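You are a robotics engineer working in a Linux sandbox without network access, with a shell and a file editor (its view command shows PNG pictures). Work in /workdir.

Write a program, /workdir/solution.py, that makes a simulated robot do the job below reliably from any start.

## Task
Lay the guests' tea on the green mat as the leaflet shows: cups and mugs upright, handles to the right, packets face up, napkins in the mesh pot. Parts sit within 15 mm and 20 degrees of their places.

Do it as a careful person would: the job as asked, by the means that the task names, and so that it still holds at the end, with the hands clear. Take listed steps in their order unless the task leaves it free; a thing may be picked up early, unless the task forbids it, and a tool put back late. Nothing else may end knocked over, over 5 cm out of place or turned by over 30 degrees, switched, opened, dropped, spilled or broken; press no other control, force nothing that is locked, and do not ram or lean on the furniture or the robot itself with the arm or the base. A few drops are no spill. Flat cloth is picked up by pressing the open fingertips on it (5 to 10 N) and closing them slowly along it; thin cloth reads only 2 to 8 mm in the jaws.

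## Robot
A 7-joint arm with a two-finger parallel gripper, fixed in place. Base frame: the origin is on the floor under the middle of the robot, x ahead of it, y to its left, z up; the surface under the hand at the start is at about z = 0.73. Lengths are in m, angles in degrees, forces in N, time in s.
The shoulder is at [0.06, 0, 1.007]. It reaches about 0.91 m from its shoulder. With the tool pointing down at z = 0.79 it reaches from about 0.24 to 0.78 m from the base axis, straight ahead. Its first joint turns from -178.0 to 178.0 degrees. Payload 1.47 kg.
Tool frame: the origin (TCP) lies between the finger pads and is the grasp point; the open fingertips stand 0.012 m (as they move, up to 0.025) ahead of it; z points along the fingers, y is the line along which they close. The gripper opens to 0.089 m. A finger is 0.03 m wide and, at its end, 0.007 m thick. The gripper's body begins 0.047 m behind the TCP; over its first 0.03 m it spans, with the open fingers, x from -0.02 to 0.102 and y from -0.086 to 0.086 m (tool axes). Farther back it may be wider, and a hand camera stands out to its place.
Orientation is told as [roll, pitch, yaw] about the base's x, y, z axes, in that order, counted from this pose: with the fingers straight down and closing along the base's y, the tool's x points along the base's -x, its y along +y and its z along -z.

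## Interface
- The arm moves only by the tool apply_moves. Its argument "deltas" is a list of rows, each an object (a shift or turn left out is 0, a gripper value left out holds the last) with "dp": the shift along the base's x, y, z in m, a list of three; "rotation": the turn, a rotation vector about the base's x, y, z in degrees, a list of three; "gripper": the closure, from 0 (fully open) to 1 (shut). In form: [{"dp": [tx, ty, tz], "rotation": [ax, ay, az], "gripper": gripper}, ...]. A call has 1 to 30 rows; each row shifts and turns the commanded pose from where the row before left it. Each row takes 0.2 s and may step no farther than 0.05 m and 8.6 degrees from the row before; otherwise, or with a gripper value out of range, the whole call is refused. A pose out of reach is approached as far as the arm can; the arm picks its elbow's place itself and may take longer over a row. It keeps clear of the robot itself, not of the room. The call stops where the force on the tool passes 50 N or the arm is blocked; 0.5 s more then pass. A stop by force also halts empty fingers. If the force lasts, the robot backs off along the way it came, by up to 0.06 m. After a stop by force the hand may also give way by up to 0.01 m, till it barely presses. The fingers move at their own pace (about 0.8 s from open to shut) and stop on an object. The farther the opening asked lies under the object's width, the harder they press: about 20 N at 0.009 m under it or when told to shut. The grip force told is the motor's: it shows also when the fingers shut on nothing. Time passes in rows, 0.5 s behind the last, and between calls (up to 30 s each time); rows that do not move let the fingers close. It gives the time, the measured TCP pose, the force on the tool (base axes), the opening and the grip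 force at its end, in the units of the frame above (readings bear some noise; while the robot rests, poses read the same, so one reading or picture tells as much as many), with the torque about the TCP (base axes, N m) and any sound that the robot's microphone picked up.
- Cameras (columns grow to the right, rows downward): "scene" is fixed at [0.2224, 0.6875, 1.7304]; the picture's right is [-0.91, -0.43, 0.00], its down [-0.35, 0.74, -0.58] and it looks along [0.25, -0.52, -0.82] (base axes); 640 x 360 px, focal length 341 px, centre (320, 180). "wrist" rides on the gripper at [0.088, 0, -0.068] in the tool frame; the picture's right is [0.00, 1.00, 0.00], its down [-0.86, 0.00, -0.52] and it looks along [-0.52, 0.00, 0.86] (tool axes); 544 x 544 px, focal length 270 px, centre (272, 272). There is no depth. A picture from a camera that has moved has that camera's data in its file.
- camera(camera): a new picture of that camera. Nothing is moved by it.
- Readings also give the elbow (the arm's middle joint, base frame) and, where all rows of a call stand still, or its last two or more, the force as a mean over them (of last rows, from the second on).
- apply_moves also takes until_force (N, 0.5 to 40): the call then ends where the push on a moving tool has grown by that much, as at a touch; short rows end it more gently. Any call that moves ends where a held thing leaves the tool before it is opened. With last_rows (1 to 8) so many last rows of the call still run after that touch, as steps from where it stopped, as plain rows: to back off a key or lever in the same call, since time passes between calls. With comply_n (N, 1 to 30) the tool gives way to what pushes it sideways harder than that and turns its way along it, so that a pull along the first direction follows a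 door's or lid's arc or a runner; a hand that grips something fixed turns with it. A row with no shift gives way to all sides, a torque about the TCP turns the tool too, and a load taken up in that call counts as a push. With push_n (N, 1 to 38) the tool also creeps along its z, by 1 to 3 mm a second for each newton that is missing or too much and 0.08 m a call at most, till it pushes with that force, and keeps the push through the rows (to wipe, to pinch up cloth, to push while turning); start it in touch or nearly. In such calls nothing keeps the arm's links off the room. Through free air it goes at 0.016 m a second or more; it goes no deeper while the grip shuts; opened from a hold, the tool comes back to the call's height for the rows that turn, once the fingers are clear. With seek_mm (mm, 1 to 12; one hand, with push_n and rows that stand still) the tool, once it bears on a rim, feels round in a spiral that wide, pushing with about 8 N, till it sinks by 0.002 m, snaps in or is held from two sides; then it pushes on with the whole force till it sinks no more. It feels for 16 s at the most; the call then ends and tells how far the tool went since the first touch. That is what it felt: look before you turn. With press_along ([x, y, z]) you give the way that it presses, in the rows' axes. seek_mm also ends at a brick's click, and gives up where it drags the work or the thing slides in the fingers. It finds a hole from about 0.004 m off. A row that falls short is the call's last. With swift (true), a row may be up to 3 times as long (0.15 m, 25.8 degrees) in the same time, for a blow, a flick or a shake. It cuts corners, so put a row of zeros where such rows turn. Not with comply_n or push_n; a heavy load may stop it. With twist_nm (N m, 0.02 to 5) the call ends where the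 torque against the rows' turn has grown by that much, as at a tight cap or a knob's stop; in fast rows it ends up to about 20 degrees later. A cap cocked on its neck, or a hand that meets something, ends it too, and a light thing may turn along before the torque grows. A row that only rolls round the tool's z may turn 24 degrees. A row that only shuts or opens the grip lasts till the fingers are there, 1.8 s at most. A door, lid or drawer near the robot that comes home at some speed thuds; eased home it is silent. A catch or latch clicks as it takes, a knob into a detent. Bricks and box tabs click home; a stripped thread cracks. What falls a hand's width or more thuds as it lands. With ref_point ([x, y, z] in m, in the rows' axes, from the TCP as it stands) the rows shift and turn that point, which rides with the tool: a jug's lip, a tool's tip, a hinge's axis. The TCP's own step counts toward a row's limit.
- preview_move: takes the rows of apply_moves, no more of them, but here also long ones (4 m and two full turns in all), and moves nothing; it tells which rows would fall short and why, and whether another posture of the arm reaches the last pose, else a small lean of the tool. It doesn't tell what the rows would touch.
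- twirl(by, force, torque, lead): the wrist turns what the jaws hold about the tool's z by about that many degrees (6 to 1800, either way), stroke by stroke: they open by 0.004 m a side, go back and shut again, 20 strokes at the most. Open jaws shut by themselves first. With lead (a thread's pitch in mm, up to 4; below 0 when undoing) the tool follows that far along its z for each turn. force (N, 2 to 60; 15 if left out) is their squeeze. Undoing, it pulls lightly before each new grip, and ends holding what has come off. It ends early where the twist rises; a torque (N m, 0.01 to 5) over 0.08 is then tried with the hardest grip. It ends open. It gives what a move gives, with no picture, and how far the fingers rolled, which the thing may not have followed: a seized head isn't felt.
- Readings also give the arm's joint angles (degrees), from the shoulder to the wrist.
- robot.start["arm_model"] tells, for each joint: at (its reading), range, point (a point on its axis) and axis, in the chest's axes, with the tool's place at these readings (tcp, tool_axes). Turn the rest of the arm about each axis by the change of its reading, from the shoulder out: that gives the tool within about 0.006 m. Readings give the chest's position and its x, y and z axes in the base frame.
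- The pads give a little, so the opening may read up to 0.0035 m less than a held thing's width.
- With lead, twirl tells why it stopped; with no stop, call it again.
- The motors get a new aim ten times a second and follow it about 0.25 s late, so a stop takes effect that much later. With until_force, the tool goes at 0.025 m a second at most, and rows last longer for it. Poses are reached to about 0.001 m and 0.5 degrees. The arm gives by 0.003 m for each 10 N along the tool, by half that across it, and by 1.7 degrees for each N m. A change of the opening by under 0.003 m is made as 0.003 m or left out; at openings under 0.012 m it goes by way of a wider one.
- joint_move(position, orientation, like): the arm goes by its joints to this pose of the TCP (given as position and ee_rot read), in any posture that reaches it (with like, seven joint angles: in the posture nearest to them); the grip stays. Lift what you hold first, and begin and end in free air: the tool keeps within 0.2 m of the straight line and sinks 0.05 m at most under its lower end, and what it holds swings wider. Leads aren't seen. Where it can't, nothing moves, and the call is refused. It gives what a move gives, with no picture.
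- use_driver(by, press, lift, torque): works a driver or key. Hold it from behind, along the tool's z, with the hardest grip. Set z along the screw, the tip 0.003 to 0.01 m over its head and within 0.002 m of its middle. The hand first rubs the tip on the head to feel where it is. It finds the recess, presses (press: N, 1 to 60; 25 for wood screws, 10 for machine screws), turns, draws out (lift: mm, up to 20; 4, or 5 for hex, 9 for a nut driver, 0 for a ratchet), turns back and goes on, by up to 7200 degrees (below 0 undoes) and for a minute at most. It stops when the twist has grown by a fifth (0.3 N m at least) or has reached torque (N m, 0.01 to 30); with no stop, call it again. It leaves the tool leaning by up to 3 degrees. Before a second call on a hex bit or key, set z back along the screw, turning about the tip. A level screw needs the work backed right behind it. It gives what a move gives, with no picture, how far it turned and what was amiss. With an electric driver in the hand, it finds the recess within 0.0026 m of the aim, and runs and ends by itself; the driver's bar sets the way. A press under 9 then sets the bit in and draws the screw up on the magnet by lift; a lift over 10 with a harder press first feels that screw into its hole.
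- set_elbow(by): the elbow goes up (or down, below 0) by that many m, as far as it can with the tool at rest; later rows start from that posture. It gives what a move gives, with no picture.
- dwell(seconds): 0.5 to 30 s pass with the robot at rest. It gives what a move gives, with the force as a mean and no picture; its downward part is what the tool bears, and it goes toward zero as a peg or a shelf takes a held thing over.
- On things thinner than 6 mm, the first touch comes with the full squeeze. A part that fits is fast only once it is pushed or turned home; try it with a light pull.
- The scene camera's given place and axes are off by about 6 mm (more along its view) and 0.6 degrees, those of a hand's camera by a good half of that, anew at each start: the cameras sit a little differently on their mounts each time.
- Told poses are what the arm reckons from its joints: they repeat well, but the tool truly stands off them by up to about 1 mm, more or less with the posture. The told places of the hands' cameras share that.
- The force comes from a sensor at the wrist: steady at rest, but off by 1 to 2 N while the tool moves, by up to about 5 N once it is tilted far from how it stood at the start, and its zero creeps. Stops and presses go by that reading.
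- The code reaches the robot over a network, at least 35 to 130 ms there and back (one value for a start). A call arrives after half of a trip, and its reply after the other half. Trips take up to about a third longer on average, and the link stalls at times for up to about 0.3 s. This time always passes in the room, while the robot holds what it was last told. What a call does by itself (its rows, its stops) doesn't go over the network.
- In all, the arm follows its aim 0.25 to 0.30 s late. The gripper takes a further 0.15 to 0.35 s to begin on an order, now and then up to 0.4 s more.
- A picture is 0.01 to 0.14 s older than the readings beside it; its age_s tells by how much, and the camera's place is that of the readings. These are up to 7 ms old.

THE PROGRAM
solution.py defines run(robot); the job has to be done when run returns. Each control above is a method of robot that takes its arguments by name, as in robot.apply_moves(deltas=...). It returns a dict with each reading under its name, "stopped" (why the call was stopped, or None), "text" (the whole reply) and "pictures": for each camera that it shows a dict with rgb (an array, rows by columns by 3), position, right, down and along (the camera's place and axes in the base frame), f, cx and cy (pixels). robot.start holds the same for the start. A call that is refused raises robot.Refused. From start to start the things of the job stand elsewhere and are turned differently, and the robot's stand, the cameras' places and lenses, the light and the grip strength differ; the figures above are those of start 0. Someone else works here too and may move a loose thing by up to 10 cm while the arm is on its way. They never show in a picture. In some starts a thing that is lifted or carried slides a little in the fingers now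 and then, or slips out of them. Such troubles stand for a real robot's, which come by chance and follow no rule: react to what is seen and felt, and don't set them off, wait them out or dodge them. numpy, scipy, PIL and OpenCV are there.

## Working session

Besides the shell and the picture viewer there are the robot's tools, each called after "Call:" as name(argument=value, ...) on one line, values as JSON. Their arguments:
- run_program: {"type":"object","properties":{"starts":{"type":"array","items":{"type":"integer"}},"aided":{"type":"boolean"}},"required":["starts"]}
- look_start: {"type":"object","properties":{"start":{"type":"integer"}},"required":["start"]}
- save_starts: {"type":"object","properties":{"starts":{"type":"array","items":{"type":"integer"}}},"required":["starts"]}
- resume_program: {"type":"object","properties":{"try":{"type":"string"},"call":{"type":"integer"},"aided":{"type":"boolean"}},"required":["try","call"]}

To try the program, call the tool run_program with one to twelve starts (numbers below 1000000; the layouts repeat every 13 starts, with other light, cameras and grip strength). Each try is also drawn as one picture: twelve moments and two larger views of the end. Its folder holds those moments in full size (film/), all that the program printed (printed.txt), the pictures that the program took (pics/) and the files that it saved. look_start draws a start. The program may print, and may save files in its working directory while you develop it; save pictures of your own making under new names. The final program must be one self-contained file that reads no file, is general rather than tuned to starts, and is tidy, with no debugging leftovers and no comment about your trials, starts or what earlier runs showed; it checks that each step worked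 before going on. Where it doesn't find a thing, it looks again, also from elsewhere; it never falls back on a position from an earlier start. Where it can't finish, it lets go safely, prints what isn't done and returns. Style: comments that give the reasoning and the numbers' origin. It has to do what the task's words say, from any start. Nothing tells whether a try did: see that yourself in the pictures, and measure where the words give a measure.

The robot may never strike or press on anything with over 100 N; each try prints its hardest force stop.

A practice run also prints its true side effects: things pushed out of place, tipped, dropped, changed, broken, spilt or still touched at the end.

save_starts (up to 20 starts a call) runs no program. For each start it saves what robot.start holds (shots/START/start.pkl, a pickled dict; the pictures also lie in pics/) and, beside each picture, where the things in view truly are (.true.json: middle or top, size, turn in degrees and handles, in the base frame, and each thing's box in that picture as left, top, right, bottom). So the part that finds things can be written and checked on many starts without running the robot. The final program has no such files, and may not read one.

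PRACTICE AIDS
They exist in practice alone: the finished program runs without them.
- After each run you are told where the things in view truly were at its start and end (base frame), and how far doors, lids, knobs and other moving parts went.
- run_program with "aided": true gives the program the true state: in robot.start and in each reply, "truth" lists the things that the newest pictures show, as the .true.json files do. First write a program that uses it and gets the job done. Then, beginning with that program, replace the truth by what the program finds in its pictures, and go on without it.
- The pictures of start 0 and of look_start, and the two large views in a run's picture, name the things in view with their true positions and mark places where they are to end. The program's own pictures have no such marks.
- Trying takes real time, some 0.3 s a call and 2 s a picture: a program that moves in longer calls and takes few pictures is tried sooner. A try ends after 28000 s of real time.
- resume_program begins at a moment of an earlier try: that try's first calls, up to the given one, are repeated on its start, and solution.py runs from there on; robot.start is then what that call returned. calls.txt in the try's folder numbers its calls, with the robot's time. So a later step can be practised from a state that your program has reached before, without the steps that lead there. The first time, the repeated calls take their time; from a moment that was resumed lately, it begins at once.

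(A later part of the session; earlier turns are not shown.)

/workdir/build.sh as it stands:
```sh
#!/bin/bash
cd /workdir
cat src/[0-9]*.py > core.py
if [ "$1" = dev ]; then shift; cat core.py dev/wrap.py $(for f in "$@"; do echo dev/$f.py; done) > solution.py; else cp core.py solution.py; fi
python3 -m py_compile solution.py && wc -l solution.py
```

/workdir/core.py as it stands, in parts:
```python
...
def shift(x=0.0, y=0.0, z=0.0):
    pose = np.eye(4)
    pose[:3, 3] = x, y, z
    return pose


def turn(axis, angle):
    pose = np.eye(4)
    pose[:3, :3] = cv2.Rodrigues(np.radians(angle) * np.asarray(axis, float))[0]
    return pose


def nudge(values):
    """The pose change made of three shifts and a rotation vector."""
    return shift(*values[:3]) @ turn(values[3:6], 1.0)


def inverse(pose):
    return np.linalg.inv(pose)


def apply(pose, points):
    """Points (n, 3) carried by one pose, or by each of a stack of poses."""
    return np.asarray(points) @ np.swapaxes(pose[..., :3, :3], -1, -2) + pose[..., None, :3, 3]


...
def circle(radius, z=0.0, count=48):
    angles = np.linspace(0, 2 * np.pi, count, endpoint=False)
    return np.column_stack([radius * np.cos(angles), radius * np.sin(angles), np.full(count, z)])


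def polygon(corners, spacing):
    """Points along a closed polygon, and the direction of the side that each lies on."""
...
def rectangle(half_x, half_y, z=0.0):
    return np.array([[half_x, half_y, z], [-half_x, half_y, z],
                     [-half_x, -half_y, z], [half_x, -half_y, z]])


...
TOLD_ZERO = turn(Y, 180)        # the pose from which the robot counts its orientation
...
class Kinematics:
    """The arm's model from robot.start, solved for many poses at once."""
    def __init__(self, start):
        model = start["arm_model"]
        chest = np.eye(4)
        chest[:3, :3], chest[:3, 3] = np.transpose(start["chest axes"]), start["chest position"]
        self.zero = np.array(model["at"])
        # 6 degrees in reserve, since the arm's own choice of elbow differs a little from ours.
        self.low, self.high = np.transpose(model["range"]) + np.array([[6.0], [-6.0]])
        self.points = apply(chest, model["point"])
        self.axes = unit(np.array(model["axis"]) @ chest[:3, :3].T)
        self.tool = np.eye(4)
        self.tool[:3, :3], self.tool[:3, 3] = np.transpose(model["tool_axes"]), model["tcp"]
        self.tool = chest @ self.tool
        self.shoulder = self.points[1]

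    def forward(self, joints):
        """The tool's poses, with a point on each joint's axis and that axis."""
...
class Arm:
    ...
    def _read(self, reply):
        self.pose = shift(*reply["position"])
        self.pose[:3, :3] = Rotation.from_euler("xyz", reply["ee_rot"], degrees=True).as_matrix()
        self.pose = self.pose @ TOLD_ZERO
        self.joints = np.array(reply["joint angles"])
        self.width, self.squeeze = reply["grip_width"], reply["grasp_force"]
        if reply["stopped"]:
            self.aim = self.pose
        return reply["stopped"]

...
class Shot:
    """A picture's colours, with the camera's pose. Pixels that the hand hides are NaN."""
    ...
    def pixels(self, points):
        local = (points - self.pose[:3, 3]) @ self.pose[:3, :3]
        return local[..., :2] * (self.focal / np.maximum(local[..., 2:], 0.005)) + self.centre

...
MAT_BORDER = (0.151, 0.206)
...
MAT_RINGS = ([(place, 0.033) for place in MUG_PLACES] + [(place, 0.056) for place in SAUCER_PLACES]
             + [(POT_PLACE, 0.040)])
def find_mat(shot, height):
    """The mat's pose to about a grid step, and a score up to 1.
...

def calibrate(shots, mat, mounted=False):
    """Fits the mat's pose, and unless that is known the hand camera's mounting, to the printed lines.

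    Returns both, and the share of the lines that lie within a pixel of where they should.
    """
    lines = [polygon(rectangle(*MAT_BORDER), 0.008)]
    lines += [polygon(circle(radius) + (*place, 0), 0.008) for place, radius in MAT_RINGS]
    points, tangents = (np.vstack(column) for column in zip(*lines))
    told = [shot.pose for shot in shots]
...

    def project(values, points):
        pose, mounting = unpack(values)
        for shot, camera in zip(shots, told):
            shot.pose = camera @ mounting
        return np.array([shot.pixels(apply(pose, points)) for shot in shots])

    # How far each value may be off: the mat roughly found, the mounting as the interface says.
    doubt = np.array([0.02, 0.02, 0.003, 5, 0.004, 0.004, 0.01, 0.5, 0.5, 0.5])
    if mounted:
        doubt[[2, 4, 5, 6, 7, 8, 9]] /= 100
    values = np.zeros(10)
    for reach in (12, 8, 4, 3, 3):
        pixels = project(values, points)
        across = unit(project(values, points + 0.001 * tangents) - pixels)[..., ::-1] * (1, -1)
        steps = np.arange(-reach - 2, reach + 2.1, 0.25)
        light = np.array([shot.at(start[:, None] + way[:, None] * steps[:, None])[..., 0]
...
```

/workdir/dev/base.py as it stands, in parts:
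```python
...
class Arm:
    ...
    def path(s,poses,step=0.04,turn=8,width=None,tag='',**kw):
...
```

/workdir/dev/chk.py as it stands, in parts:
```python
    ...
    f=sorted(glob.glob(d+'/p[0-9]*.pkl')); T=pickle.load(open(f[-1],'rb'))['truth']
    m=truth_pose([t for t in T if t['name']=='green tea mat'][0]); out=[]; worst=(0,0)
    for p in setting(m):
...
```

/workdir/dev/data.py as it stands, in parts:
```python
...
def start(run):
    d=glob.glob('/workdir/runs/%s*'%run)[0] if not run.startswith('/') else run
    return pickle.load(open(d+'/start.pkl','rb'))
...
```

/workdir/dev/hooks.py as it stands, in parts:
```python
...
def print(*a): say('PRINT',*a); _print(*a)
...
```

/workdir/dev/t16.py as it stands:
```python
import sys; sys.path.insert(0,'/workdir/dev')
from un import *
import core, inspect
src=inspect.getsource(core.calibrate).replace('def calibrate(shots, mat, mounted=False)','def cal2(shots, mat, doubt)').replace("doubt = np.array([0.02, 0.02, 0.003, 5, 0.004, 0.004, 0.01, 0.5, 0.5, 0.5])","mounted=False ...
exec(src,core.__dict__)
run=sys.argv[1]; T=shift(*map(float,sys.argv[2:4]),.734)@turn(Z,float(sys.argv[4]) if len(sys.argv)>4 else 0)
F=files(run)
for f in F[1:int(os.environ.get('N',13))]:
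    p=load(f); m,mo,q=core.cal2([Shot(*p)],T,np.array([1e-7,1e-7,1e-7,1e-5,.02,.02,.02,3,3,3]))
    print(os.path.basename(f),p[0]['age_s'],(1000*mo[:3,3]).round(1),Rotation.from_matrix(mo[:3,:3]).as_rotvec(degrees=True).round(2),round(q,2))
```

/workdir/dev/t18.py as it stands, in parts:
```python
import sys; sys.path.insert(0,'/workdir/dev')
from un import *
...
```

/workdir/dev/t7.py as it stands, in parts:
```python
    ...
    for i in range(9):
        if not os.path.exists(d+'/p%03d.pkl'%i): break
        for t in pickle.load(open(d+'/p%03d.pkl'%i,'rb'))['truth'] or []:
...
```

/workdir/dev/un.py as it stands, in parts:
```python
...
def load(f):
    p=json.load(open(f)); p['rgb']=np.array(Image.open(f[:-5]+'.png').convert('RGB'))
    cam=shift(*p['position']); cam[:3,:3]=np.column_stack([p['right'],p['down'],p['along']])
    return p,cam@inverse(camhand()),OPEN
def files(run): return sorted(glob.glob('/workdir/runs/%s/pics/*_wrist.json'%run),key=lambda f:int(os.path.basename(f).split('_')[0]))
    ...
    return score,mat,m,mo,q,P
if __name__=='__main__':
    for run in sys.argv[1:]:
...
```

```bash
cd /workdir && cat > dev/calset.py <<'EOF'
"""All calibration picture sets: (run, [pictures], true mat)."""
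import sys,pickle; sys.path.insert(0,'/workdir/dev')
from un import *
import core, inspect
MATS={0:(.477,.085,0),1:(.427,.035,0),2:(.427,.085,0),3:(.427,-.015,0),4:(.427,.135,0),5:(.427,.035,0),6:(.527,.085,0),7:(.427,.035,0),8:(.477,.085,0),9:(.348,.327,45),10:(.427,.035,0),11:(.427,-.065,0)}
def fromp(f):
    p=pickle.load(open(f,'rb')); p['rgb']=cv2.imdecode(p['rgb'],1) if p['rgb'].ndim<3 else p['rgb']; r=p['reading']
    h=shift(*r['position']); h[:3,:3]=Rotation.from_euler('xyz',r['ee_rot'],degrees=True).as_matrix()
    return p,h@TOLD_ZERO,r['grip_width']
def sets():
    seen=set()
    for d in sorted(glob.glob('/workdir/runs/0*_start*'),reverse=True):
        run=os.path.basename(d); n=int(run.split('start')[1]); k=int(run[:3])
        if n in seen or k in(27,28,29,31) or k<14: continue
        if os.path.exists(d+'/p004.pkl'):
            P=[fromp(d+'/p%03d.pkl'%i) for i in range(4)]
            t=[t for t in P[0][0]['truth'] or [] if t['name']=='green tea mat']
            if not t or P[3][0]['tag']!='survey': continue
            T=shift(*t[0]['centre'][:2],.734)@turn(Z,t[0]['yaw']+90)
        elif len(files(run))>20 and k>=30:
            P=[load(f) for f in files(run)[1:5]]; x,y,a=MATS[n%13]; T=shift(x,y,.734)@turn(Z,a)
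        else: continue
        seen.add(n); yield run,P,T
src=inspect.getsource(core.calibrate)
if 'doubt = np.array([0.02, 0.02, 0.003, 5' in src: open('/workdir/dev/cal_old.txt','w').write(src)
src=open('/workdir/dev/cal_old.txt').read().replace('def calibrate(shots, mat, mounted=False)','def cal2(shots, mat, doubt)').replace("doubt = np.array([0.02, 0.02, 0.003, 5, 0.004, 0.004, 0.01, 0.5, 0.5, 0.5])","mounted=False")
exec(src,core.__dict__); cal2=core.cal2
def vec(m): return np.r_[1000*m[:3,3],Rotation.from_matrix(m[:3,:3]).as_rotvec(degrees=True)]
if __name__=='__main__':
    np.set_printoptions(precision=2,suppress=True,linewidth=200); A=[]
    for run,P,T in sets():
        E=np.array([vec(cal2([Shot(*p)],T,np.array([1e-7,1e-7,1e-7,1e-5,.02,.02,.02,3,3,3]))[1]) for p in P])
        g=find_mat(Shot(*P[0]),.734)[1]
        m,mo,q=cal2([Shot(*p) for p in P],g,np.array([0.02, 0.02, 0.003, 5, 0.004, 0.004, 0.01, 0.5, 0.5, 0.5]))
        m2,mo2,q2=cal2([Shot(*p) for p in P],g,np.array([0.02, 0.02, 0.00001, 5, 0.004, 0.004, 0.01, 0.5, 0.5, 0.5]))
        D=E-E[2]; A.append(D)
        print(run,'d4',D[3],'free',vec(inverse(T)@m)[[0,1,2,5]],'%.2f'%q,'held',vec(inverse(T)@m2)[[0,1,5]],'%.2f'%q2,flush=True)
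    A=np.array(A); print(A.mean(0)); print(A.std(0))
EOF
timeout 560 python3 dev/calset.py
```

```text
030_start99 d4 [-0.04  1.11  0.4   0.13  0.1   0.  ] free [-0.13 -0.49 -0.09  0.45] 0.92 held [-0.13 -0.45  0.46] 0.92
030_start98 d4 [-0.57  1.09  0.49  0.29  0.09  0.03] free [-0.08  0.38 -0.2   0.41] 0.95 held [-0.08  0.42  0.4 ] 0.94
030_start97 d4 [-0.02  2.44 -0.23  0.3  -0.06  0.02] free [-0.57 -0.06  0.96  0.27] 0.94 held [-0.58 -0.36  0.32] 0.94
030_start96 d4 [ 0.12  2.11 -0.31  0.01 -0.87 -0.3 ] free [-2.29  2.86  7.84 -0.7 ] 0.84 held [-2.29  2.86 -0.71] 0.85
030_start95 d4 [ 0.86  1.61 -0.03  0.07 -0.05  0.02] free [-0.08 -0.56  0.96  0.25] 0.94 held [-0.11 -0.88  0.24] 0.93
030_start94 d4 [0.05 2.89 0.49 0.34 0.02 0.  ] free [-0.5  -0.36  0.    0.45] 0.95 held [-0.5  -0.38  0.43] 0.94
030_start93 d4 [ 0.61  0.35 -0.12  0.22  0.08  0.17] free [ 0.7  -0.53 -0.97  0.25] 0.93 held [ 0.71 -0.25  0.25] 0.92
030_start92 d4 [-0.06  1.28  0.23  0.11  0.05  0.  ] free [-0.24 -0.6   0.35  0.12] 0.94 held [-0.23 -0.72  0.12] 0.93
030_start91 d4 [ 0.09  1.5   0.2   0.38 -0.11 -0.02] free [-0.19  0.55  0.21  0.04] 0.93 held [-0.2   0.49  0.06] 0.93
030_start102 d4 [ 0.29  1.43 -0.33  0.17  0.12  0.02] free [ 0.13 -0.84 -0.22  0.23] 0.93 held [ 0.13 -0.77  0.21] 0.92
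030_start101 d4 [ 0.3   1.59 -0.14  0.21  0.04  0.03] free [ 0.   -0.42  0.02  0.18] 0.91 held [ 0.   -0.43  0.17] 0.91
030_start100 d4 [ 0.27  1.88 -0.28  0.15  0.05  0.02] free [-0.49 -1.45 -0.29 -0.07] 0.94 held [-0.48 -1.33 -0.05] 0.93
026_start88 d4 [-0.13  2.15  0.09  0.18 -0.08  0.08] free [-0.81 -0.54  0.23 -0.09] 0.92 held [-0.83 -0.6  -0.05] 0.92
026_start86 d4 [-1.08  1.7   0.51  0.3  -0.13  0.12] free [-1.5   0.14 -1.34 -0.13] 0.91 held [-1.48  0.47 -0.18] 0.91
026_start85 d4 [-0.36  1.43 -0.15  0.39  0.22  0.01] free [ 0.57  0.12 -0.16  0.71] 0.94 held [0.57 0.17 0.69] 0.94
026_start83 d4 [-0.33  2.01 -0.03  0.34 -0.    0.01] free [-0.32  0.42  0.45  0.27] 0.93 held [-0.33  0.28  0.3 ] 0.94
026_start82 d4 [-1.66  1.78  0.54  0.16  0.12  0.1 ] free [-1.28  0.03 -0.24  0.58] 0.94 held [-1.28  0.12  0.59] 0.92
026_start81 d4 [ 0.06  1.59 -0.16  0.29  0.03 -0.02] free [ 0.1  -0.05  0.82  0.12] 0.92 held [ 0.1  -0.32  0.15] 0.92
026_start80 d4 [ 0.41  1.53 -0.14  0.35  0.08  0.03] free [ 0.47 -0.11 -0.39  0.37] 0.94 held [0.46 0.03 0.36] 0.92
026_start79 d4 [-0.62  1.75  0.26  0.33 -0.04  0.01] free [-0.64  0.43  0.04  0.09] 0.93 held [-0.64  0.42  0.1 ] 0.93
026_start78 d4 [-0.09  0.73 -0.15  0.21  0.1   0.04] free [ 0.44 -0.04  0.31  0.1 ] 0.93 held [ 0.43 -0.13  0.12] 0.93
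026_start77 d4 [-1.2   2.15  0.93  0.12  0.09  0.07] free [-1.45 -0.71 -0.33  0.32] 0.93 held [-1.46 -0.6   0.35] 0.93
025_start76 d4 [-0.79  2.01  0.15  0.19  0.06  0.  ] free [-0.86 -0.25  0.89  0.23] 0.92 held [-0.88 -0.53  0.22] 0.92
025_start74 d4 [-0.58  1.07  0.39  0.1   0.2   0.09] free [-0.14 -0.66 -0.43  0.46] 0.91 held [-0.13 -0.52  0.45] 0.91
025_start73 d4 [-0.58  1.62  0.15  0.26  0.08  0.05] free [-0.34  0.21  0.07  0.52] 0.93 held [-0.34  0.19  0.52] 0.93
025_start72 d4 [ 0.74  1.46 -0.4   0.23 -0.07  0.05] free [ 0.1  -0.43  0.21 -0.11] 0.92 held [ 0.1  -0.49 -0.08] 0.93
025_start71 d4 [ 0.24  1.04 -0.22  0.29  0.09  0.06] free [ 0.41 -0.36 -0.    0.12] 0.92 held [ 0.41 -0.36  0.12] 0.93
025_start70 d4 [-0.09  1.12 -0.71  0.43  0.11  0.03] free [ 0.85  0.2   0.23 -0.03] 0.93 held [ 0.83  0.14 -0.  ] 0.92
025_start69 d4 [-0.56  0.71  0.02  0.17  0.15  0.01] free [0.24 0.31 1.09 0.42] 0.94 held [ 0.25 -0.06  0.39] 0.94
025_start68 d4 [ 0.12  2.49  0.69  0.26  0.14 -0.06] free [-0.29 -1.1   0.5   0.41] 0.90 held [-0.3  -1.27  0.42] 0.89
025_start67 d4 [-1.42  1.72  0.37  0.28  0.1   0.09] free [-1.18  0.   -1.16  0.36] 0.94 held [-1.18  0.4   0.39] 0.92
025_start66 d4 [ 0.63  1.35 -0.06  0.23  0.04  0.03] free [ 0.29 -0.92  0.11 -0.1 ] 0.91 held [ 0.29 -0.95 -0.09] 0.91
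025_start65 d4 [-1.74  0.6   0.39  0.29  0.17  0.01] free [-0.2   0.83 -0.36  0.25] 0.94 held [-0.2   0.95  0.26] 0.93
025_start64 d4 [-0.52  2.39  0.28  0.12 -0.13 -0.  ] free [-1.32  0.19  2.3   0.02] 0.93 held [-1.35 -0.55  0.1 ] 0.91
021_start63 d4 [-0.69  1.75  0.09  0.07 -0.04  0.05] free [-1.35 -0.35  0.01  0.11] 0.93 held [-1.35 -0.36  0.11] 0.94
021_start61 d4 [ 0.39  1.43  0.13  0.27 -0.11  0.01] free [-0.34 -0.07  0.14 -0.03] 0.94 held [-0.35 -0.11 -0.02] 0.93
021_start59 d4 [ 0.74  2.17 -0.03  0.37 -0.1  -0.01] free [-0.1   0.1   0.34  0.15] 0.93 held [-0.11 -0.01  0.18] 0.93
021_start58 d4 [-0.11  2.3   0.4   0.34  0.   -0.04] free [-0.59 -0.3  -0.02  0.24] 0.93 held [-0.59 -0.3   0.23] 0.94
021_start57 d4 [-0.46  2.42  0.3   0.23  0.07 -0.03] free [-0.34  0.14  1.99  0.44] 0.94 held [-0.36 -0.52  0.5 ] 0.95
021_start56 d4 [-1.03  1.26  0.23  0.25  0.13  0.05] free [-0.48  0.07 -0.25  0.3 ] 0.94 held [-0.47  0.13  0.28] 0.94
021_start55 d4 [-1.06  1.62  0.17  0.16  0.22  0.03] free [-0.46 -0.32  0.63  0.38] 0.94 held [-0.47 -0.53  0.38] 0.94
021_start54 d4 [-0.79  1.55  0.06  0.22  0.12  0.05] free [-0.41 -0.48  0.07  0.06] 0.92 held [-0.42 -0.5   0.06] 0.91
021_start53 d4 [ 0.37  0.81 -0.05  0.21 -0.11 -0.04] free [ 0.06  0.51  0.91 -0.06] 0.93 held [0.02 0.25 0.03] 0.93
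021_start52 d4 [1.24 1.51 0.07 0.29 0.08 0.03] free [ 0.71 -0.9  -0.36  0.36] 0.94 held [ 0.7  -0.81  0.35] 0.93
020_start51 d4 [0.28 1.36 0.16 0.26 0.17 0.05] free [ 0.65 -0.3   0.49  0.56] 0.93 held [ 0.65 -0.47  0.55] 0.93
020_start49 d4 [-1.14  0.84 -0.25  0.28 -0.08  0.22] free [-0.24  0.98  0.12 -0.06] 0.89 held [-0.23  0.95 -0.06] 0.90
020_start48 d4 [-0.63  1.    0.31  0.21  0.13  0.02] free [-0.13  0.01 -0.09  0.36] 0.95 held [-0.13  0.04  0.37] 0.95
020_start47 d4 [-0.33  2.04  0.43  0.08  0.11  0.08] free [-0.74 -1.2  -0.25  0.34] 0.87 held [-0.74 -1.12  0.32] 0.89
020_start46 d4 [ 0.04  0.37 -0.37  0.26  0.24  0.08] free [ 0.9  -0.43 -1.08  0.42] 0.94 held [ 0.9  -0.06  0.44] 0.93
020_start45 d4 [-0.05  0.97  0.1   0.17  0.07  0.05] free [-0.23 -0.67 -0.55  0.13] 0.93 held [-0.22 -0.54  0.1 ] 0.92
020_start44 d4 [-0.08  0.99  0.28  0.12  0.08  0.05] free [-0.11 -0.38  0.36  0.27] 0.95 held [-0.1  -0.5   0.26] 0.95
020_start43 d4 [-0.    0.97 -0.31  0.25 -0.01  0.02] free [ 0.09  0.2  -0.06  0.06] 0.94 held [0.09 0.22 0.06] 0.94
020_start42 d4 [ 1.26  1.36 -0.49  0.35  0.18  0.01] free [ 1.1  -1.4  -1.1   0.13] 0.92 held [ 1.15 -1.08  0.12] 0.93
020_start41 d4 [-0.49  1.45  0.15  0.3   0.09  0.06] free [-0.27  0.08 -0.9   0.37] 0.93 held [-0.24  0.36  0.35] 0.94
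020_start40 d4 [-0.7   2.03 -0.    0.19  0.05  0.  ] free [-0.86 -0.23  0.5   0.18] 0.92 held [-0.87 -0.41  0.16] 0.93
020_start39 d4 [-0.98  1.71  0.42  0.31  0.24  0.05] free [-0.01 -0.18 -0.54  0.57] 0.93 held [-0.01  0.03  0.61] 0.93
019_start17 d4 [-0.26  1.82 -0.07  0.26  0.05  0.05] free [-0.25 -0.12  0.77  0.17] 0.93 held [-0.26 -0.37  0.21] 0.94
019_start13 d4 [ 0.82  1.61  0.11  0.24 -0.1   0.01] free [-0.28 -0.36 -0.4   0.18] 0.92 held [-0.27 -0.23  0.18] 0.92
018_start16 d4 [-0.24  2.32 -0.01  0.22  0.13  0.18] free [-0.41 -0.96 -0.19  0.4 ] 0.93 held [-0.4  -0.9   0.38] 0.93
017_start38 d4 [-0.28  1.27  0.06  0.13  0.28  0.09] free [ 0.31 -1.06 -0.31  0.5 ] 0.91 held [ 0.32 -0.96  0.51] 0.91
017_start36 d4 [-1.01  1.16 -0.18  0.12  0.    0.03] free [-0.73  0.29  1.25 -0.06] 0.90 held [-0.73 -0.11  0.  ] 0.91
017_start34 d4 [ 1.23  2.01 -0.13  0.05 -0.03  0.02] free [ 0.04 -1.22  2.35 -0.02] 0.94 held [-0.02 -1.96  0.03] 0.91
017_start32 d4 [-0.37  1.2  -0.26  0.33  0.17  0.01] free [ 0.37  0.07 -0.52  0.35] 0.94 held [0.37 0.23 0.32] 0.94
017_start31 d4 [-0.35  1.39  0.31  0.04  0.18  0.11] free [-0.61 -1.34 -0.81  0.45] 0.92 held [-0.6  -1.09  0.45] 0.92
017_start28 d4 [-0.18  1.8   0.43  0.15 -0.1   0.04] free [-1.1  -0.4   0.1  -0.01] 0.94 held [-1.1  -0.43 -0.01] 0.93
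017_start27 d4 [-0.43  0.44 -0.6   0.22  0.    0.13] free [-0.03  0.09 -0.78 -0.04] 0.91 held [-0.02  0.33 -0.1 ] 0.93
016_start24 d4 [-0.01  2.13 -0.25  0.44  0.21  0.12] free [ 0.1  -1.   -2.04  0.43] 0.91 held [ 0.18 -0.38  0.28] 0.87
016_start22 d4 [-0.53  2.54  0.61  0.03 -0.04  0.1 ] free [-1.65 -0.97  1.39  0.16] 0.95 held [-1.66 -1.41  0.14] 0.92
016_start21 d4 [0.25 1.06 0.13 0.24 0.02 0.06] free [-0.04 -0.32 -0.64  0.23] 0.93 held [-0.03 -0.1   0.29] 0.93
016_start20 d4 [ 0.08  2.47 -0.06  0.37  0.01 -0.02] free [-0.11 -0.06  0.5   0.13] 0.93 held [-0.15 -0.18  0.2 ] 0.93
016_start19 d4 [ 0.33  1.37 -0.18  0.16  0.11  0.07] free [ 0.09 -0.72  0.17  0.37] 0.92 held [ 0.1  -0.76  0.37] 0.93
[[-0.53  0.77 -0.94  0.18  0.06  0.03]
 [ 2.06  1.32 -0.38  0.3  -0.25 -0.12]
 [ 0.    0.    0.    0.    0.    0.  ]
 [-0.18  1.55  0.07  0.23  0.05  0.04]]
[[0.38 0.41 0.24 0.05 0.05 0.06]
 [0.55 0.59 0.37 0.09 0.07 0.06]
 [0.   0.   0.   0.   0.   0.  ]
 [0.64 0.56 0.31 0.1  0.15 0.06]]
```

```bash
cd /workdir && cat > /tmp/t.py <<'EOF'
import sys; sys.path.insert(0,'/workdir/dev')
from calset import *
P=[load(f) for f in files('030_start96')[1:5]]; T=shift(.427,.035,.734)
lines=[polygon(rectangle(*MAT_BORDER),0.008)]+[polygon(circle(r)+(*p,0),0.008) for p,r in MAT_RINGS]
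pts=np.vstack([l[0] for l in lines]); ims=[]
for v in ([-.6,-2,2.3,.49,.3,-.1],[-.2,-1.6,1.8,.27,-.62,-.44]):
    mo=nudge(np.r_[np.array(v[:3])/1000,v[3:]]); p=P[3]
    s=Shot(*p,mo); im=cv2.resize(np.clip(p[0]['rgb']*1.6,0,255).astype(np.uint8),None,fx=1.7,fy=1.7)
    for x,y in (s.pixels(apply(T,pts))+.5)*1.7-.5: cv2.circle(im,(int(round(x)),int(round(y))),1,(255,0,0),-1)
    ims.append(im)
Image.fromarray(np.hstack(ims)).save('view/s.png')
EOF
python3 /tmp/t.py; cat > solution.py <<'EOF'
def run(robot):
    print(robot.dwell(seconds=1)['text'])
EOF
```

```text
(no output)
```

View /workdir/view/s.png

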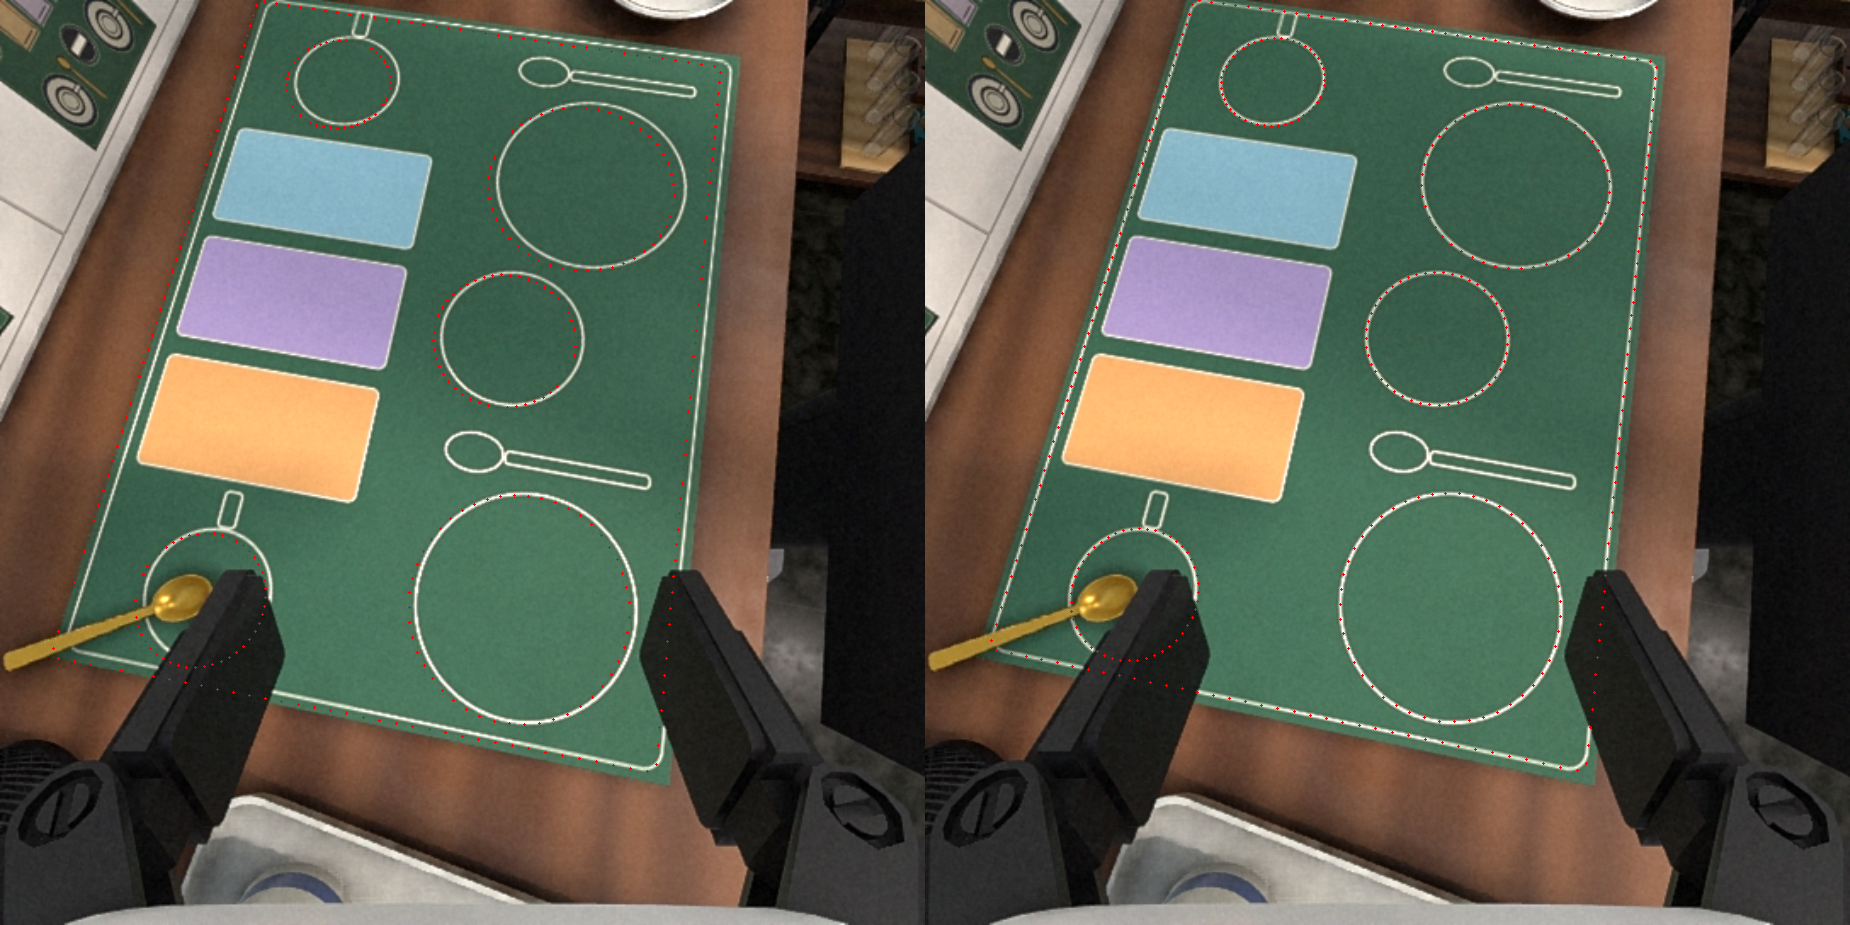

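Call:
resume_program(try="030_start96", call=13, aided=true)

```text
start 96: the program ran to its end; ended at 23 s after 1 calls; force stops 0; side effects: none; picture: runs/032_start96/film.png
truly, at the start (base frame, m): banded saucer middle [0.328, -0.231, 0.74], turned -111.0 degrees; banded cup middle [0.326, 0.446, 0.762], turned 178.0 degrees; banded mug middle [0.432, 0.431, 0.77], turned 178.0 degrees; brass spoon middle [0.76, 0.398, 0.733], turned -108.0 degrees; banded saucer middle [0.311, -0.386, 0.74], turned -180.0 degrees; banded cup middle [0.313, 0.354, 0.762], turned 169.0 degrees; banded mug middle [0.419, 0.34, 0.77], turned 169.0 degrees; brass spoon middle [0.554, 0.223, 0.737], turned -150.0 degrees; orange snack packet middle [0.485, -0.305, 0.741], turned -86.0 degrees; purple snack packet middle [0.49, -0.407, 0.741], turned -96.0 degrees; blue snack packet middle [0.504, -0.223, 0.741], turned -89.0 degrees; small mesh pot middle [0.573, 0.319, 0.774], turned -178.0 degrees; napkin bundle middle [0.679, -0.321, 0.739], turned -24.0 degrees; cup tray middle [0.377, 0.392, 0.738], turned -98.0 degrees; green tea mat middle [0.427, 0.035, 0.732], turned -90.0 degrees; spoon rest middle [0.561, 0.429, 0.735], turned -90.0 degrees
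truly, at the end (base frame, m): banded saucer middle [0.328, -0.231, 0.74], turned -111.0 degrees; banded cup middle [0.326, 0.446, 0.762], turned 178.0 degrees; brass spoon middle [0.76, 0.398, 0.733], turned -108.0 degrees; banded saucer middle [0.311, -0.386, 0.74], turned -180.0 degrees; banded cup middle [0.313, 0.354, 0.762], turned 169.0 degrees; banded mug middle [0.419, 0.34, 0.77], turned 169.0 degrees; brass spoon middle [0.554, 0.223, 0.737], turned -150.0 degrees; orange snack packet middle [0.485, -0.305, 0.741], turned -86.0 degrees; purple snack packet middle [0.49, -0.407, 0.741], turned -96.0 degrees; blue snack packet middle [0.504, -0.223, 0.741], turned -89.0 degrees; small mesh pot middle [0.573, 0.319, 0.774], turned -178.0 degrees; napkin bundle middle [0.679, -0.321, 0.739], turned -24.0 degrees; green tea mat middle [0.427, 0.035, 0.732], turned -90.0 degrees; cup tray middle [0.377, 0.392, 0.738], turned -98.0 degrees; spoon rest middle [0.561, 0.429, 0.735], turned -90.0 degrees; tea setting leaflet middle [0.737, 0.013, 0.863], turned -96.0 degrees
t: 22.9
position: [0.3819, 0.1735, 0.869]
ee_rot: [-0.4, 40.8, 99.7]
wrist_force: [1.1, 0.9, 1.5]
mean force: [0.99, 0.79, 1.45]
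moment: [0.02, 0.07, -0.11]
grip_width: 0.0888
grasp_force: 0.1
joint angles: [8.4, 9.2, 39.9, 128.9, -37.5, 76.9, 149.2]
elbow: [0.1409, 0.046, 1.29]
chest position: [0.0002, -0.0001, 1.0071]
chest axes: [[1.0, 0.0, 0.0], [0.0, 1.0, 0.0], [0.0, 0.0, 1.0]]
```

```bash
cd /workdir && ./build.sh; cat > /tmp/t.py <<'EOF'
import sys; sys.path.insert(0,'/workdir/dev')
from calset import *
np.set_printoptions(precision=2,suppress=True,linewidth=200)
K=Kinematics(pickle.load(open('runs/026_start83/start.pkl','rb')))
def pose(pos,rot):
    h=shift(*pos); h[:3,:3]=Rotation.from_euler('xyz',rot,degrees=True).as_matrix(); return h@TOLD_ZERO
print('96',vec(inverse(K.forward(np.array([[8.4, 9.2, 39.9, 128.9, -37.5, 76.9, 149.2]]))[0][0])@pose([0.3819, 0.1735, 0.869],[-0.4, 40.8, 99.7])))
for d in sorted(glob.glob('runs/026_*')):
    r=pickle.load(open(d+'/p003.pkl','rb'))['reading']; K=Kinematics(pickle.load(open(d+'/start.pkl','rb')))
    print(d,r['joint angles'],vec(inverse(K.forward(np.array([r['joint angles']]))[0][0])@pose(r['position'],r['ee_rot'])))
EOF
python3 /tmp/t.py; for r in 030_start91 030_start98 030_start101; do :; done; N=60 python3 dev/t16.py 030_start96 .427 .035 | awk 'NR>12' | head -30
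```

```text
2016 solution.py
96 [ 0.14  0.07  0.38 -0.03  0.    0.  ]
runs/026_start77 [-1.3, 1.7, 42.5, 136.9, -37.9, 70.9, 143.6] [-0.44 -0.09  0.07 -0.03  0.03 -0.08]
runs/026_start78 [14.8, 23.6, 35.3, 111.0, -43.0, 84.9, 149.1] [-0.54  0.09  0.06  0.    0.01 -0.01]
runs/026_start79 [1.6, 10.5, 46.1, 128.8, -39.2, 77.8, 149.6] [-0.43 -0.42 -0.91  0.03 -0.08  0.03]
runs/026_start80 [14.7, 16.1, 38.7, 120.9, -38.0, 82.1, 153.1] [-0.28 -0.15 -0.42 -0.03 -0.11 -0.01]
runs/026_start81 [-4.6, 3.3, 45.9, 135.4, -38.5, 71.6, 143.9] [-0.36 -0.37  0.14  0.03  0.01 -0.06]
runs/026_start82 [27.0, 22.6, 31.4, 110.7, -36.6, 86.7, 154.5] [-0.66 -0.19 -0.22  0.1  -0.09 -0.03]
runs/026_start83 [-1.5, 10.1, 49.7, 129.5, -39.2, 77.9, 150.1] [-0.13  0.09 -0.06  0.01 -0.03  0.03]
runs/026_start85 [4.8, 11.2, 43.1, 127.4, -39.2, 78.0, 149.4] [-0.1  -0.1  -0.28  0.04 -0.1   0.06]
runs/026_start86 [13.1, 22.0, 37.9, 113.8, -42.3, 84.3, 150.6] [ 0.04 -0.4   0.08 -0.02  0.01  0.06]
runs/026_start88 [2.5, 8.8, 44.4, 129.9, -38.4, 76.6, 148.5] [-0.28 -0.07 -0.5   0.06 -0.03  0.04]
078_wrist.json 0.077 [6.3 0.7 1.3] [ 1.38 -0.89  0.05] 0.94
088_wrist.json 0.071 [ 4.7 -0.6  6.4] [ 0.81 -0.94 -0.21] 0.95
100_wrist.json 0.091 [ 3.6 -0.   4.1] [ 0.84 -0.59 -0.22] 0.93
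102_wrist.json 0.074 [4.8 1.4 3.8] [ 1.07 -0.8   0.09] 0.96
107_wrist.json 0.078 [ 7.4 -0.1 -4.2] [ 1.33 -0.36  0.18] 0.97
118_wrist.json 0.072 [ 5.4 -5.6 -1.8] [ 0.27 -0.12 -0.15] 0.98
121_wrist.json 0.087 [ 5.9 -5.6 -1.8] [ 0.42 -0.17 -0.22] 0.91
131_wrist.json 0.094 [ 6.3 -3.8 -4.8] [0.53 0.03 0.03] 1.02
134_wrist.json 0.075 [0. 0. 0.] [0. 0. 0.] 0.0
143_wrist.json 0.073 [-0.5  0.6 -0.7] [0.45 0.55 0.24] 0.86
157_wrist.json 0.092 [-0.8  1.2 -1.1] [0.54 0.65 0.24] 0.86
169_wrist.json 0.091 [-0.4 -0.6  1.1] [ 0.69  0.25 -0.19] 0.84
173_wrist.json 0.075 [-0.4 -1.5 -0.4] [ 0.76  0.35 -0.07] 0.92
182_wrist.json 0.07 [-0.5 -4.3  1.4] [ 0.12  0.25 -0.21] 0.86
185_wrist.json 0.073 [ 0.3 -1.3  0.4] [ 0.75  0.23 -0.13] 0.85
194_wrist.json 0.091 [-0.2 -4.5  1.8] [ 0.13  0.2  -0.28] 0.86
208_wrist.json 0.081 [-1.7 -4.   1.7] [ 0.25  0.35 -0.22] 0.89
210_wrist.json 0.076 [-0.6 -3.6  1.8] [ 0.3   0.2  -0.25] 0.9
214_wrist.json 0.092 [-0.2 -0.8 -0.6] [ 1.03  0.16 -0.1 ] 0.96
223_wrist.json 0.088 [-0.7 -0.3  0.7] [ 0.86  0.24 -0.18] 0.94
226_wrist.json 0.071 [-0.7 -0.9  0.3] [ 0.92  0.29 -0.09] 0.9
235_wrist.json 0.09 [-0.8 -0.1  0.7] [ 0.9   0.21 -0.19] 0.92
246_wrist.json 0.065 [-1.2  0.1  0.1] [ 0.97  0.25 -0.15] 0.92
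256_wrist.json 0.077 [-1.3  0.   0.3] [ 0.91  0.28 -0.17] 0.95
272_wrist.json 0.091 [ 2.3 -6.6 -1.6] [-0.97 -0.83 -0.34] 0.85
275_wrist.json 0.075 [ 1.4 -1.   1.9] [ 0.35 -0.49 -0.36] 0.96
288_wrist.json 0.07 [ -0.7 -10.4  -3.2] [-1.81 -0.24 -0.16] 0.9
299_wrist.json 0.096 [ -0.7 -10.   -3.3] [-1.83 -0.23 -0.16] 0.9
326_wrist.json 0.084 [-0.8 -5.7 -3.1] [-1.1   0.63 -0.05] 0.97
330_wrist.json 0.08 [ 2.4 -2.8  2.2] [ 0.06 -0.53 -0.34] 0.96<string>:41: RuntimeWarning: invalid value encountered in scalar divide
```

View /workdir/runs/030_start95/film.png

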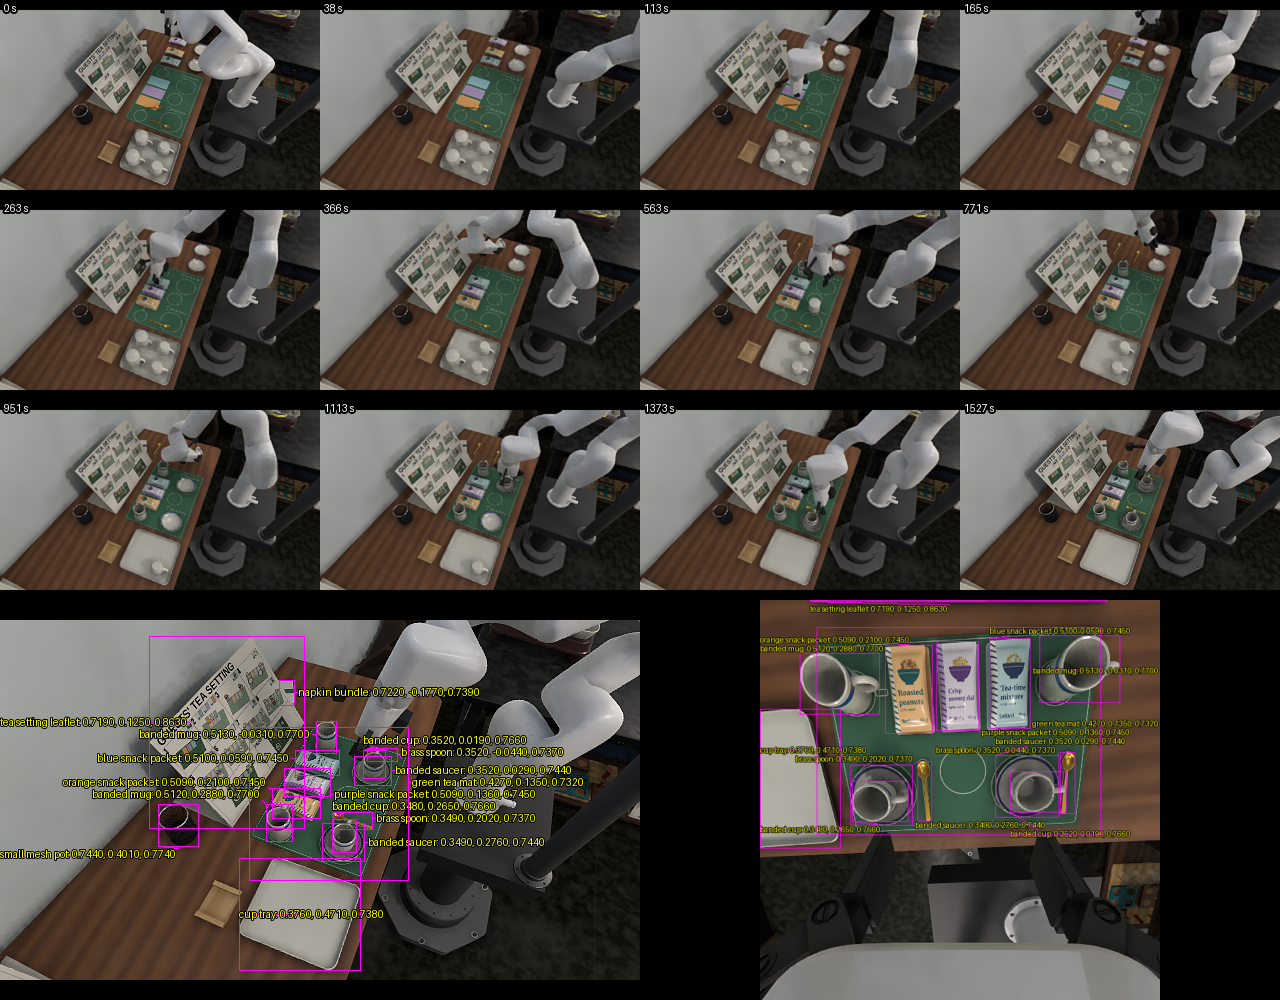

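```bash
cd /workdir && cat > dev/ushow.py <<'EOF'
"""ushow.py RUN cols scale idx...: pictures of an unaided try"""
import sys; sys.path.insert(0,'/workdir/dev')
from un import *
F=files(sys.argv[1]); cols=int(sys.argv[2]); sc=float(sys.argv[3]); ims=[]
idx=[k for a in sys.argv[4:] for k in (range(*map(int,a.split(':'))) if ':' in a else [int(a)])]
for k in idx:
    p=load(F[k]); im=cv2.resize(p[0]['rgb'],None,fx=sc,fy=sc,interpolation=cv2.INTER_AREA)
    cv2.putText(im,'%d %s %s'%(k%len(F),os.path.basename(F[k]).split('_')[0],p[1][:3,3].round(2)),(3,14),0,.45,(255,255,0),1); ims.append(im)
ims+=[0*ims[0]]*(-len(ims)%cols)
Image.fromarray(np.vstack([np.hstack(ims[i:i+cols]) for i in range(0,len(ims),cols)])).save('/workdir/view/s.png'); print(len(F))
EOF
python3 dev/ushow.py 030_start95 5 0.62 -20:0
```

```text
98
```

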